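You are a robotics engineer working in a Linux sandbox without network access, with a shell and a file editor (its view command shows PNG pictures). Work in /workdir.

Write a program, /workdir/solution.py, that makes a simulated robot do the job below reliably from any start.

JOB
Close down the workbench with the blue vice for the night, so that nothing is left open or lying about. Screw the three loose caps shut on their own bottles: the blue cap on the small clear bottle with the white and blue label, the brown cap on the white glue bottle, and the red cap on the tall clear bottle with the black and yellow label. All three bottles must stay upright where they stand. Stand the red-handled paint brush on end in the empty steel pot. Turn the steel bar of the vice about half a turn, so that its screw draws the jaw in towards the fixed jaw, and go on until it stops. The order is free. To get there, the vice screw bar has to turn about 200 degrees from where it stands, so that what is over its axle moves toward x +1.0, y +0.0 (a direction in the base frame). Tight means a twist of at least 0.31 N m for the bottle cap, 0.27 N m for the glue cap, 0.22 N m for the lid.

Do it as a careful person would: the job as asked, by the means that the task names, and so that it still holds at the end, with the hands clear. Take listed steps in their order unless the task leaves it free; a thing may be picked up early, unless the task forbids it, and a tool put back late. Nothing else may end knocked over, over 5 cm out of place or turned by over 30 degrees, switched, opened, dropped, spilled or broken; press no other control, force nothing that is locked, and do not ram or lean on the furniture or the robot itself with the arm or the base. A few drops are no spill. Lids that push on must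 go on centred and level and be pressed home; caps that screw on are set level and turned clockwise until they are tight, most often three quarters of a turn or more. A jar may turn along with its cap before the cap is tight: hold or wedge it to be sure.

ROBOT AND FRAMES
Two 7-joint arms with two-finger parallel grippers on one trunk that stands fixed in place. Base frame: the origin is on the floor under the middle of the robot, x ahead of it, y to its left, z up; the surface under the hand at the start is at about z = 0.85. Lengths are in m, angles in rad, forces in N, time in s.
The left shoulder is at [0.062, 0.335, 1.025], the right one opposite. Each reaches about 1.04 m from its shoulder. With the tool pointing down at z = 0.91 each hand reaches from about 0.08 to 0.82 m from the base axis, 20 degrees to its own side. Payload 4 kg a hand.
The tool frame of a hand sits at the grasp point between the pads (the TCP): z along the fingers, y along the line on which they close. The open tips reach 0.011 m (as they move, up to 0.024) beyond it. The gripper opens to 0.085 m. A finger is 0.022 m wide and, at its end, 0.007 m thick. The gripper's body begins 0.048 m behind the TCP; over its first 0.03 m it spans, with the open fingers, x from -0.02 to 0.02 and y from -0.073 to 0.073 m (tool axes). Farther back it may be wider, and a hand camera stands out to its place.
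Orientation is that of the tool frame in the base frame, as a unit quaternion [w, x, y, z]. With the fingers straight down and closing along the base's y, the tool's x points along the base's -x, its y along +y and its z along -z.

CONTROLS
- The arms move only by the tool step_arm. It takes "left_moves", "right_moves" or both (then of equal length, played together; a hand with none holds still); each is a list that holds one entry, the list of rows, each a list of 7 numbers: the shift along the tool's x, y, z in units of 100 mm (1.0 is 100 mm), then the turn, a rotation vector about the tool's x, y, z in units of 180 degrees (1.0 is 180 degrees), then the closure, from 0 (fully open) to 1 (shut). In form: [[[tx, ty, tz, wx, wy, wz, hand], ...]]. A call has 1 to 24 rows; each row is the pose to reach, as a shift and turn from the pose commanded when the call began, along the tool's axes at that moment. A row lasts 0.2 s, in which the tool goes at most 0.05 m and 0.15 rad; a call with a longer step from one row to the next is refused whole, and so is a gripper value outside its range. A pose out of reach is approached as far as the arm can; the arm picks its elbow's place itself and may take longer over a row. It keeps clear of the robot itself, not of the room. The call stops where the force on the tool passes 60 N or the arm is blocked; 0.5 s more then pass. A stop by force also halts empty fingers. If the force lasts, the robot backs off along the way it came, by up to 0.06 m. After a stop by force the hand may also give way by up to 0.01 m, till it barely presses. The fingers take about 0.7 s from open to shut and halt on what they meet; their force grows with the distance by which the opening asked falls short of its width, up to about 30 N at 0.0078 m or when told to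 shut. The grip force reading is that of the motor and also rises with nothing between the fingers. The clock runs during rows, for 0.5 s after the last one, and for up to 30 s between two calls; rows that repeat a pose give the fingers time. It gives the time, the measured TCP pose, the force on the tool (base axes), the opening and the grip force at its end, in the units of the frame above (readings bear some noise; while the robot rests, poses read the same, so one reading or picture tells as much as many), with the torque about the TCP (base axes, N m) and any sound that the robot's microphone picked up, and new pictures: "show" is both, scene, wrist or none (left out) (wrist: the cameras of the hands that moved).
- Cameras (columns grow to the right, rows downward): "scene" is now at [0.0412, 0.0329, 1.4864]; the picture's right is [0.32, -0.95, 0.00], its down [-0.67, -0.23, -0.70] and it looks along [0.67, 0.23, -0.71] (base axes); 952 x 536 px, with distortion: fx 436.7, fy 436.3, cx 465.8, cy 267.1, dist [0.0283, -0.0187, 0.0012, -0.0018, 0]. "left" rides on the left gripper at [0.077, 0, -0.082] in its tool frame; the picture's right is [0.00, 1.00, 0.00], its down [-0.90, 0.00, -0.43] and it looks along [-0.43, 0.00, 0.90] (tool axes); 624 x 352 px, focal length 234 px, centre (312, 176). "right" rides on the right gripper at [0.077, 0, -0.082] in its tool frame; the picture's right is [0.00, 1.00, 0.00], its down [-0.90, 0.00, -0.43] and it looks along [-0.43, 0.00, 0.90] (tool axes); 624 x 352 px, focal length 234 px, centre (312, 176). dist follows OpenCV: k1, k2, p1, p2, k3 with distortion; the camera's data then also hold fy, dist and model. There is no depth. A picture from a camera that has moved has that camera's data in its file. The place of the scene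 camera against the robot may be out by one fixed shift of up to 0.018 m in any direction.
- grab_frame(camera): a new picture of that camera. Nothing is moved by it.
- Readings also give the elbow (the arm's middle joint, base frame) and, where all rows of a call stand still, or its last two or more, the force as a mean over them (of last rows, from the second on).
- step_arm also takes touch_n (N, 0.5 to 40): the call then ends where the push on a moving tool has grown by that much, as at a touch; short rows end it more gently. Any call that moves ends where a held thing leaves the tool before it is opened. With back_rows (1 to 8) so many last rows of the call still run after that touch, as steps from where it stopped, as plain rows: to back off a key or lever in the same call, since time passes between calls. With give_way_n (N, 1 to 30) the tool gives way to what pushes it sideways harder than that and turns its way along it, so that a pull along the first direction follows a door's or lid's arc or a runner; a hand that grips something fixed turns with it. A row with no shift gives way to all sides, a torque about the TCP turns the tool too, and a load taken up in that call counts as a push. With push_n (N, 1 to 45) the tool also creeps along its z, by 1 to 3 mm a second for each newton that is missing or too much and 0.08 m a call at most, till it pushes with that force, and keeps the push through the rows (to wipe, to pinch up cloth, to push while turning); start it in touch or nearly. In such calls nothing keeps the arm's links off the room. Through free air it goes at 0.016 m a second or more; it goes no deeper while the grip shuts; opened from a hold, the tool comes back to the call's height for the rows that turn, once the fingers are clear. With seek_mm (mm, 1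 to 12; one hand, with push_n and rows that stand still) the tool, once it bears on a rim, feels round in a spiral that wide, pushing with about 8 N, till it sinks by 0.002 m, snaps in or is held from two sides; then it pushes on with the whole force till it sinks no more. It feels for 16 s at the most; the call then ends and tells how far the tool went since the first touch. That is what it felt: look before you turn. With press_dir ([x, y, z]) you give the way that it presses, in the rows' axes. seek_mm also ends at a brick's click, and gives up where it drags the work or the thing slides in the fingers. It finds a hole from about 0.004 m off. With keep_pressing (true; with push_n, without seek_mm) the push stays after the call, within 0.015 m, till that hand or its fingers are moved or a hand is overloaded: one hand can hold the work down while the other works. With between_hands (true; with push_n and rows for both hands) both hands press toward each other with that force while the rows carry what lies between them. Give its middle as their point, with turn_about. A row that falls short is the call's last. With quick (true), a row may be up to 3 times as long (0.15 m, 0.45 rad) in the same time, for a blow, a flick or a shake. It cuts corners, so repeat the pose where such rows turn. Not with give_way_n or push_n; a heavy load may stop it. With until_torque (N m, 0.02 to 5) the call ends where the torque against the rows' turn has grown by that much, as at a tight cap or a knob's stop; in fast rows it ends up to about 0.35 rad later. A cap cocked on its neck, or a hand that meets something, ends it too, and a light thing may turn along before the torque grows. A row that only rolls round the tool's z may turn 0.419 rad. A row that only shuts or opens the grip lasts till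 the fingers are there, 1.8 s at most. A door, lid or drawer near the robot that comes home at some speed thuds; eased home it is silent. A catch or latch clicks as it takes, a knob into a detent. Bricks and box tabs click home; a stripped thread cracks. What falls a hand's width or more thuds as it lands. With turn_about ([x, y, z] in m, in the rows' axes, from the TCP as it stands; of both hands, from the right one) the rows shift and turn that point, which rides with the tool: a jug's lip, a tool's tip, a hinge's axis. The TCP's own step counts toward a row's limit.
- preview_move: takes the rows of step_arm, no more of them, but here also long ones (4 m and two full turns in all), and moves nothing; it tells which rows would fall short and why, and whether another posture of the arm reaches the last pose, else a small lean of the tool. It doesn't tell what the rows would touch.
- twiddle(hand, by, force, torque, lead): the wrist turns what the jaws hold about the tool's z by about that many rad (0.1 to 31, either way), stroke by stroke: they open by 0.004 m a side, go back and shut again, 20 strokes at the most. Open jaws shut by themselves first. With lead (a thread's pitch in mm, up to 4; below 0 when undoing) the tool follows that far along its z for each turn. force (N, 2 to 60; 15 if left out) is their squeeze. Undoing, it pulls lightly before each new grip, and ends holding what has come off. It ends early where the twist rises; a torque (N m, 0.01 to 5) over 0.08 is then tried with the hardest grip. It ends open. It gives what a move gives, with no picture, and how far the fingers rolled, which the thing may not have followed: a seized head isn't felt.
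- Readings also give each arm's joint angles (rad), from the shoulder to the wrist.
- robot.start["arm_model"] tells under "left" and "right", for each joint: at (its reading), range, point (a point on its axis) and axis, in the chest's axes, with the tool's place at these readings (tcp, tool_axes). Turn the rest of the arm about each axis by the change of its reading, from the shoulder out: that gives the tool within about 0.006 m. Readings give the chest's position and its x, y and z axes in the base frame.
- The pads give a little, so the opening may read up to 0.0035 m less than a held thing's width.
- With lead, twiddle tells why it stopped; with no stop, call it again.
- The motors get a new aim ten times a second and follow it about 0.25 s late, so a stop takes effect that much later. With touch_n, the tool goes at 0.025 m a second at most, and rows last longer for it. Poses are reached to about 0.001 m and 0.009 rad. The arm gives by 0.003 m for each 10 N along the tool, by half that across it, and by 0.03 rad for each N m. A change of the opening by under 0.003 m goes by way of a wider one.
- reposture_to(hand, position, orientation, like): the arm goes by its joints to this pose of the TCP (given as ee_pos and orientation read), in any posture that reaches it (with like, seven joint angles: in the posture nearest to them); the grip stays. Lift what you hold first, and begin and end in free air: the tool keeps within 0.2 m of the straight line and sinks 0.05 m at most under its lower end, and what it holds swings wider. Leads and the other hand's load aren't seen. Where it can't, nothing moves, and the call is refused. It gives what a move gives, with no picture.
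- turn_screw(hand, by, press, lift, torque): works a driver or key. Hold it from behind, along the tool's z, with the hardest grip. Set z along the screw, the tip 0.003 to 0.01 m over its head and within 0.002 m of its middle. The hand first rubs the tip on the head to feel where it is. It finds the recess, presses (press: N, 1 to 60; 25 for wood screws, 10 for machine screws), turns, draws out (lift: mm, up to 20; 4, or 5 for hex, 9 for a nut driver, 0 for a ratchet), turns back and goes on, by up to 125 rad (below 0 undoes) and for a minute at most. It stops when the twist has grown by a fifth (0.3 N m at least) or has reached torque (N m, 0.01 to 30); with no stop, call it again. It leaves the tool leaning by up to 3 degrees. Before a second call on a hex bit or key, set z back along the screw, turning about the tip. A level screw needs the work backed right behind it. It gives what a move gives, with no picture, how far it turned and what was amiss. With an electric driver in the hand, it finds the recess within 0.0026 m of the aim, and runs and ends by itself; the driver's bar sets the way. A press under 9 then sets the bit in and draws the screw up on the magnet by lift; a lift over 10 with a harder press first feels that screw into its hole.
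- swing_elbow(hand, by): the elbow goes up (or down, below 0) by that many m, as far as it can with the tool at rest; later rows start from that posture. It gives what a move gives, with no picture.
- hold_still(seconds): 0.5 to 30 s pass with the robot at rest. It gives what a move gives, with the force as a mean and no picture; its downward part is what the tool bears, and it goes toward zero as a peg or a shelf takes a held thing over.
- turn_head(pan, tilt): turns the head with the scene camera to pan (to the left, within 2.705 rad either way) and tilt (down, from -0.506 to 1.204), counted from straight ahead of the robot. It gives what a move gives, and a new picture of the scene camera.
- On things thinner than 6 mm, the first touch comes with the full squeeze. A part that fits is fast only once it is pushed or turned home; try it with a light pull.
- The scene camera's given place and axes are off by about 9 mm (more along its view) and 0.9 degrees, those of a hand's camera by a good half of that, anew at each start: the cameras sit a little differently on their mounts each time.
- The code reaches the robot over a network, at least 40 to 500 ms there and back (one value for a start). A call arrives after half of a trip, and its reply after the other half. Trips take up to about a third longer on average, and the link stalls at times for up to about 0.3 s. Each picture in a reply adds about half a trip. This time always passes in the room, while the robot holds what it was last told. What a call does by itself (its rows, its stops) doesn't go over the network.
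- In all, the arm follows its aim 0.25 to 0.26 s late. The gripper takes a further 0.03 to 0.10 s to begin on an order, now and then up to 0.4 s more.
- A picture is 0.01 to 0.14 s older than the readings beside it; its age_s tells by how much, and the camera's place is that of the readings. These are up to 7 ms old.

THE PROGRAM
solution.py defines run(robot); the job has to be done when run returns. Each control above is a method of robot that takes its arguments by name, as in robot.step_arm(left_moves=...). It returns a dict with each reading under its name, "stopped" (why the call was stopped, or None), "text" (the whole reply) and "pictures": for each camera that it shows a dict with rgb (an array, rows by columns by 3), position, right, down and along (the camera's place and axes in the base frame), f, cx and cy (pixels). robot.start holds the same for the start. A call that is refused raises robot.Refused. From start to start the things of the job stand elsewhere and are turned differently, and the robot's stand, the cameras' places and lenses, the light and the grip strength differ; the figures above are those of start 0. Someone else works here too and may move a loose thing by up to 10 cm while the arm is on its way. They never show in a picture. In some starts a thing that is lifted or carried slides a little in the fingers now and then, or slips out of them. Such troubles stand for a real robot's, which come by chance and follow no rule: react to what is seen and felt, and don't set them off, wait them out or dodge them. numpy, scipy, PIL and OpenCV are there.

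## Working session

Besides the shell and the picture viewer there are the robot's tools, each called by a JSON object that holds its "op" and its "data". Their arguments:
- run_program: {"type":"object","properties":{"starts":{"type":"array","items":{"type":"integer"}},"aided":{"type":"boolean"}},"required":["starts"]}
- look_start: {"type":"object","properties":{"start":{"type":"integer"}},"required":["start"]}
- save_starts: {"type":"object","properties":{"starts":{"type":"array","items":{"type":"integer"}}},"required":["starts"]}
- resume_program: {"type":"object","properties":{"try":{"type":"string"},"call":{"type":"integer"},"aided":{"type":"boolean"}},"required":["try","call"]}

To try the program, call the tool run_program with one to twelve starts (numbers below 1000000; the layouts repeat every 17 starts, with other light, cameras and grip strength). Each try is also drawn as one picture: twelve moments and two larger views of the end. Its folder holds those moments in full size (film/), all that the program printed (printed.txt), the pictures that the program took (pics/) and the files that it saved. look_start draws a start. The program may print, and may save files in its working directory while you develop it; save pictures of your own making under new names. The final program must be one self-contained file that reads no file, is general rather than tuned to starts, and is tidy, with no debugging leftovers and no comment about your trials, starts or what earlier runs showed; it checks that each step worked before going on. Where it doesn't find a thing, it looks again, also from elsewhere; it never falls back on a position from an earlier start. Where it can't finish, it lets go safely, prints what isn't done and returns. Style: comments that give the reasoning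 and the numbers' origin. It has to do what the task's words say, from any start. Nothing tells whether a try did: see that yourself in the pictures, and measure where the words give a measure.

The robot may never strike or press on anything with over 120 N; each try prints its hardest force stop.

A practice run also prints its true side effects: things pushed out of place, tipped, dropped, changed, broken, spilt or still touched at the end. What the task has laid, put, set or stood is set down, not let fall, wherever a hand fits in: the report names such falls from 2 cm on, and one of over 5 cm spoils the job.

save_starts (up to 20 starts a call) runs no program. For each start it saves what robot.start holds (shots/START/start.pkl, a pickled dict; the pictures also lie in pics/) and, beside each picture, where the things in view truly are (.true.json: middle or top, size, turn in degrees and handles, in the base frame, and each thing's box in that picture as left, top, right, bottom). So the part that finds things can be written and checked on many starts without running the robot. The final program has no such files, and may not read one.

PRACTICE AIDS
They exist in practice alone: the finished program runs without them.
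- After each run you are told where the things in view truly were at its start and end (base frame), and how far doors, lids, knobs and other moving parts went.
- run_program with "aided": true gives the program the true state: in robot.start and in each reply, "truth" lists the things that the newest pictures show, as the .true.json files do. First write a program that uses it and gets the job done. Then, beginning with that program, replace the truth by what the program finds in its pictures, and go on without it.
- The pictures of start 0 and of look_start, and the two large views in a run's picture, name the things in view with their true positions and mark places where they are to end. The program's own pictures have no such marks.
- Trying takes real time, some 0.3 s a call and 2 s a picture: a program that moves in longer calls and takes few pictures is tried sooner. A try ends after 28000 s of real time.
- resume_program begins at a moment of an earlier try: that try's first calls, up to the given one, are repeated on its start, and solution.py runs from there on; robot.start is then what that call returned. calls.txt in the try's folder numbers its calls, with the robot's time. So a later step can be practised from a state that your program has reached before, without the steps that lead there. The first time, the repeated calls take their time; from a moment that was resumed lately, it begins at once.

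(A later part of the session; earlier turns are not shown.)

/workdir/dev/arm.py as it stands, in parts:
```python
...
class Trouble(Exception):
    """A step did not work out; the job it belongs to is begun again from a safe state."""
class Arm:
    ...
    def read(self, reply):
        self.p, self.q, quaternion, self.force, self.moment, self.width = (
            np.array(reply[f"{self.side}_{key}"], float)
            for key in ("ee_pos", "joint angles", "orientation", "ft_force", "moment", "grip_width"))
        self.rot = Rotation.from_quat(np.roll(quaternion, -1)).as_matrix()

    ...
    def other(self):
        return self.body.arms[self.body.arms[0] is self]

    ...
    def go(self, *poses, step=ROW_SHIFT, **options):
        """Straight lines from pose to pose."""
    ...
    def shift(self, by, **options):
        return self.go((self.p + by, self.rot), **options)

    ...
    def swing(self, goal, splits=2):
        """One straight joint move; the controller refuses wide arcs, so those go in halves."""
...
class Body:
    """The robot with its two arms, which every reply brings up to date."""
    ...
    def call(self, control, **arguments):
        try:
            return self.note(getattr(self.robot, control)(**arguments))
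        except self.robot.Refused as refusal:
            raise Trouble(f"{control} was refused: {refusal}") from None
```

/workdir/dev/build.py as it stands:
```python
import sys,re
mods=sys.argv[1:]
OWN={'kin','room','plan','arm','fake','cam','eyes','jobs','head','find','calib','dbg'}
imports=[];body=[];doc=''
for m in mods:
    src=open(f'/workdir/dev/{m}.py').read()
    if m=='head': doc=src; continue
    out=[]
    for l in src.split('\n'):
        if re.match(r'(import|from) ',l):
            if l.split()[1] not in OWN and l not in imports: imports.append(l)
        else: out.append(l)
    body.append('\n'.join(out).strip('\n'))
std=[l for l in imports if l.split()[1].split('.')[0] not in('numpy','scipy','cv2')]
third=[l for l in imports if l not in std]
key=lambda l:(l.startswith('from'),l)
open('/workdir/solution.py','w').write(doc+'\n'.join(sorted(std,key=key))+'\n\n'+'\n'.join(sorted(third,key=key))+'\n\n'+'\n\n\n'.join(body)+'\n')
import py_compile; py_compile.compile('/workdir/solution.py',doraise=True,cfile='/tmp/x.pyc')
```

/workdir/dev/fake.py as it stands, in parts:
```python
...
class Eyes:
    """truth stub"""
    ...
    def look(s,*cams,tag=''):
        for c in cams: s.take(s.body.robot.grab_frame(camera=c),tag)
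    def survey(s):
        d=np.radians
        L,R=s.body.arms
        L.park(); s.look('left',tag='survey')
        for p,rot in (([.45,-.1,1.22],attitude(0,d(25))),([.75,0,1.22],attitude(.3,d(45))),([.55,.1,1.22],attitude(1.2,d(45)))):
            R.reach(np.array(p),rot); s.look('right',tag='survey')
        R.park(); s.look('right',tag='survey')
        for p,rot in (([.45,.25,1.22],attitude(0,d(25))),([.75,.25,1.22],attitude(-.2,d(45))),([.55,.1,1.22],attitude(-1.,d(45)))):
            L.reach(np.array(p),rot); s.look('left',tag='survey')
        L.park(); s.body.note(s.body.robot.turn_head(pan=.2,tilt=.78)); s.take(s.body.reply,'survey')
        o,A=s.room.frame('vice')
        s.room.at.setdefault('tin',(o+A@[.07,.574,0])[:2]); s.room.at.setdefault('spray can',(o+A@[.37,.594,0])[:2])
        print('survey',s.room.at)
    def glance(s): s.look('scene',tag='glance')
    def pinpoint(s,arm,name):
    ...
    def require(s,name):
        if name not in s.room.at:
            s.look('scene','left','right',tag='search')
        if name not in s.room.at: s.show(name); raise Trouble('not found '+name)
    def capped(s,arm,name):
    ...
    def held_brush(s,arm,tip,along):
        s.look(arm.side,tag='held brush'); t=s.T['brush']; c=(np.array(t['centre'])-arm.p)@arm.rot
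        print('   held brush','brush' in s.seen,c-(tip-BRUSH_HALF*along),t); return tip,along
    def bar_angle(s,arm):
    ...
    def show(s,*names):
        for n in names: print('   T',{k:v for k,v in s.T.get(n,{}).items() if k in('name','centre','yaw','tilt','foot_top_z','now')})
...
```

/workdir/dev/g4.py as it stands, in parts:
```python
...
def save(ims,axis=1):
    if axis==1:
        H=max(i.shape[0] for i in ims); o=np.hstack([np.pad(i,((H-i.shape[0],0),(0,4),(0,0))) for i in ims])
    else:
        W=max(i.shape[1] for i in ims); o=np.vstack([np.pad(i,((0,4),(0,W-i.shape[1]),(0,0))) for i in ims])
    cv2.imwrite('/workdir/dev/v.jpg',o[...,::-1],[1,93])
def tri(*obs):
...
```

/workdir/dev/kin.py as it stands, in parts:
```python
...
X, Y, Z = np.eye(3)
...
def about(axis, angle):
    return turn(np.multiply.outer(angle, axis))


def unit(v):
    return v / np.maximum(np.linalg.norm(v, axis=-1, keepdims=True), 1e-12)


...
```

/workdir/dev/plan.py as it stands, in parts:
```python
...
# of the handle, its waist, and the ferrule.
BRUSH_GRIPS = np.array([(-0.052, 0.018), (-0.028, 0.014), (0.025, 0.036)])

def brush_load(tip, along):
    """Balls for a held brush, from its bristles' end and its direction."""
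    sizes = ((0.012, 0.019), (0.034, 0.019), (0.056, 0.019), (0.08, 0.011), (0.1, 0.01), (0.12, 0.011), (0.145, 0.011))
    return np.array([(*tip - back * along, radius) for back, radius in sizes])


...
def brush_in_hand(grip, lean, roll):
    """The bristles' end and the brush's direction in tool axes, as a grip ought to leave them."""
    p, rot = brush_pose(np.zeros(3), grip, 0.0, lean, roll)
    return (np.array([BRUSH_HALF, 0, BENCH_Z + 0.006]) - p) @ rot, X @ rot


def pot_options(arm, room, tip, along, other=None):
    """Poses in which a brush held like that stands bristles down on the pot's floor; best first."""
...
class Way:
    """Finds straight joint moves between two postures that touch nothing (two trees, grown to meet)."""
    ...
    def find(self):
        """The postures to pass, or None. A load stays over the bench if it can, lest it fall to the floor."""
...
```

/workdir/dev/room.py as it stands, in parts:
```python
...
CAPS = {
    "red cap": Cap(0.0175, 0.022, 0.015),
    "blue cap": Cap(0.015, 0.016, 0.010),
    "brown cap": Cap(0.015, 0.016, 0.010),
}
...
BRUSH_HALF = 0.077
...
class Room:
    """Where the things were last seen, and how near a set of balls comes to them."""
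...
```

View /workdir/runs/008_start0/film.png

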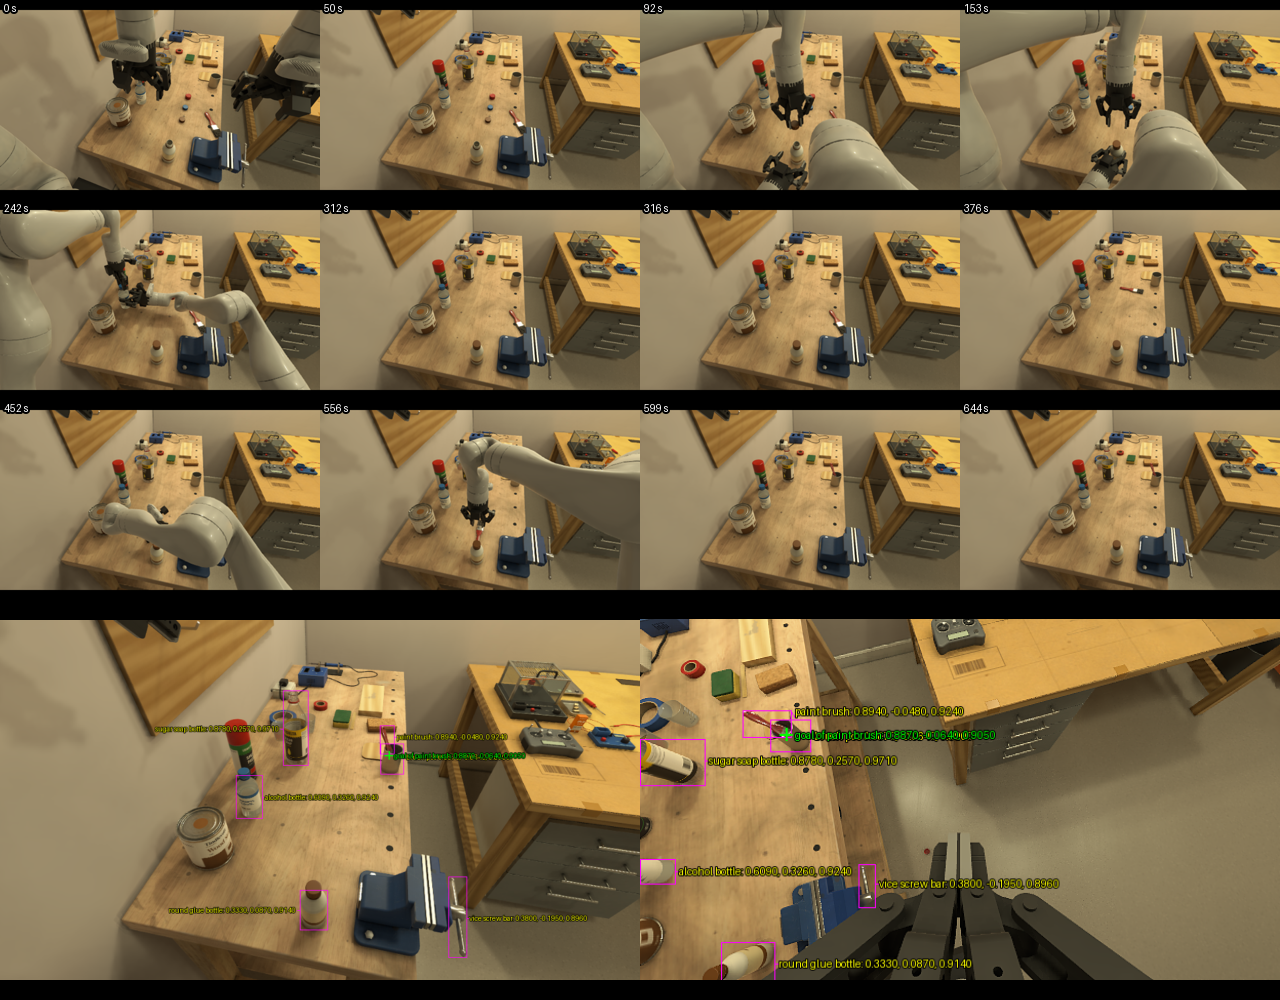

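```bash
cd /workdir; awk '$2>295 && $2<372' runs/008_start0/calls.txt | tr '\n' ';'; ls runs/008_start0/film | head -20
```

```text
160 295.2 s step_arm;161 296.1 s step_arm;162 297.0 s step_arm;163 298.1 s step_arm;164 299.4 s step_arm;165 303.0 s reposture_to;166 305.7 s reposture_to;167 307.0 s step_arm;168 310.9 s reposture_to;169 311.1 s grab_frame;170 311.4 s grab_frame;171 311.7 s grab_frame;172 312.0 s grab_frame;173 312.2 s grab_frame;174 312.5 s grab_frame;175 312.8 s grab_frame;176 313.1 s grab_frame;177 313.4 s grab_frame;178 313.7 s grab_frame;179 314.0 s grab_frame;180 314.2 s grab_frame;181 314.5 s grab_frame;182 314.8 s grab_frame;183 315.1 s grab_frame;184 315.3 s grab_frame;185 315.7 s grab_frame;186 315.9 s grab_frame;187 316.2 s grab_frame;188 316.5 s grab_frame;189 316.8 s grab_frame;190 320.0 s step_arm;191 323.8 s reposture_to;192 323.9 s grab_frame;193 327.4 s step_arm;194 327.6 s grab_frame;195 329.7 s step_arm;196 330.6 s step_arm;197 331.5 s step_arm;198 332.4 s step_arm;199 333.7 s step_arm;200 335.2 s step_arm;201 335.4 s grab_frame;202 339.6 s reposture_to;203 340.9 s step_arm;204 344.6 s reposture_to;205 344.8 s grab_frame;206 347.5 s step_arm;207 351.3 s reposture_to;208 351.5 s grab_frame;209 355.0 s step_arm;210 355.2 s grab_frame;211 357.3 s step_arm;212 358.2 s step_arm;213 359.1 s step_arm;214 360.4 s step_arm;215 362.0 s step_arm;216 362.2 s grab_frame;217 368.9 s reposture_to;218 370.1 s step_arm;00_0s.png
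01_50s.png
02_92s.png
03_153s.png
04_242s.png
05_312s.png
06_316s.png
07_376s.png
08_452s.png
09_556s.png
10_599s.png
11_644s.png
```

```bash
cd /workdir/dev; cat > e6.py <<'E'
def run(robot):
    room=Room(); body=Body(robot,room) if 'left_ee_pos' in robot.start else None
    eyes=Eyes(body); a=body.arms[1]; a.opening=0.; a.holds='brush'
    room.at.update({'small bottle': np.array([0.608, 0.326]), 'glue bottle': np.array([0.333, 0.087]), 'tall bottle': np.array([0.878, 0.257]), 'pot': np.array([ 0.887, -0.064]), 'vice': np.array([ 0.38 , -0.199,  0])})
    st=(0,0.,np.pi); a.load=brush_load(*brush_in_hand(*st))
    stands=pot_options(a,room,*brush_in_hand(*st),a.other.balls)
    way=Way(a.chain,room,a.q,stands.end[0],a.hand,a.other.balls).find(); print(a.q,way)
    def rep():
        eyes.look('right'); t=eyes.T['brush']
        print(body.reply['time_s'],a.p,'w',a.width,body.reply['right_grip_force'],'c',(np.array(t['centre'])-a.p)@a.rot,'h',(np.array(t['handles'][0])-a.p)@a.rot,'g',-Z@a.rot,'brush' in eyes.seen,flush=True)
    rep(); q0=a.q
    for q in way:
        for s in np.linspace(0,1,9)[1:]:
            try: a.swing(q0+s*(q-q0))
            except Trouble as e: print(e); rep(); return
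            rep()
        q0=q
E
python3 build.py kin room plan arm fake e6; cp ../runs/008_start0/pics/*right.png /tmp/ 2>/dev/null; ls ../runs/008_start0/pics | grep -E "^(20[0-9]|19[0-9]|16[0-9]|15[0-9])" | grep png | tr '\n' ' '
```

```text
201_scene.png 202_scene.png 203_left.png 204_right.png 205_scene.png 206_scene.png 207_left.png 208_right.png 209_scene.png 
```

{"op": "resume_program", "data": {"try": "runs/008_start0", "call": 200, "aided": true}}

```text
start 0: the program ran to its end; ended at 337 s after 7 calls; force stops 0; side effects: none; picture: runs/009_start0/film.png
truly, at the start (base frame, m): alcohol bottle middle [0.608, 0.326, 0.924], turned -96.0 degrees; round glue bottle middle [0.333, 0.087, 0.914], turned 128.0 degrees; sugar soap bottle middle [0.878, 0.257, 0.971], turned -116.0 degrees; paint brush middle [0.568, -0.082, 0.856], turned -150.0 degrees; brush pot middle [0.887, -0.064, 0.89], turned 179.0 degrees; vice screw bar middle [0.38, -0.199, 0.896], turned to 200.0 degrees (shut 0.0, open 200.0); vice jaw middle [0.38, -0.124, 0.92], slid to 0.0033 (shut 0.0, open 0.08); wood stain tin middle [0.45, 0.375, 0.909], turned -10.0 degrees; glue cap middle [0.544, 0.07, 0.858], turned -90.0 degrees
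truly, at the end (base frame, m): alcohol bottle middle [0.609, 0.326, 0.924], turned -97.0 degrees; round glue bottle middle [0.332, 0.087, 0.914], turned 127.0 degrees; sugar soap bottle middle [0.878, 0.257, 0.971], turned -116.0 degrees; paint brush middle [0.624, 0.015, 0.856], turned -139.0 degrees; brush pot middle [0.887, -0.064, 0.89], turned 179.0 degrees; vice screw bar middle [0.38, -0.199, 0.896], turned to 200.0 degrees (shut 0.0, open 200.0); lid middle [0.668, -0.037, 0.861], turned -133.0 degrees; vice jaw middle [0.38, -0.124, 0.92], slid to 0.0033 (shut 0.0, open 0.08); glue cap middle [0.332, 0.087, 0.974], turned -10.0 degrees; bottle cap middle [0.609, 0.326, 0.994], turned 22.0 degrees; plywood former middle [0.974, -0.005, 0.853], turned 0.0 degrees; spray can middle [0.75, 0.395, 0.939], turned -10.0 degrees; lid middle [0.75, 0.395, 1.023], turned -10.0 degrees; wood stain tin middle [0.45, 0.375, 0.909], turned -10.0 degrees
truly, parts that move: vice screw bar turns from 0 (shut) to 200 (open) degrees: 200 at the start, 200 to 200 on the way, 200 at the end; vice jaw slides from 0 (shut) to 80 (open) mm: 3.3 at the start, 3.3 to 3.3 on the way, 3.3 at the end
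[ 0.454  0.803 -0.009  0.86   0.003  1.48   0.068] [[-0.028   1.0829  0.0566  0.6624 -1.6964  1.1702  1.7597]
 [-0.0332  1.132   0.0264  0.7853 -1.747   1.1763  1.9474]]
332.0 [ 0.6114 -0.0571  0.9785] w 0.0217 29.9 c [-0.0522 -0.0004  0.0206] h [-0.0075  0.0002  0.0215] g [0.0019 0.0005 1.    ] True
334.0 [ 0.6208 -0.0259  0.9713] w 0.0217 30.3 c [-0.0523  0.0004  0.0205] h [-0.0072  0.0002  0.0212] g [-0.08    0.1956  0.9774] True
335.8 [0.6394 0.0006 0.9766] w 0.0081 1.8 c [-0.0291  0.0206  0.1171] h [0.0137 0.024  0.1264] g [-0.2247  0.3358  0.9148] True
the right arm was stopped on its way: stopped (right hand): the held thing left the tool; the commanded pose is now the measured one
336.9 [0.6394 0.0006 0.9771] w 0.0 23.9 c [-0.0292  0.0205  0.1176] h [0.0142 0.025  0.1277] g [-0.2243  0.3338  0.9156] True
```

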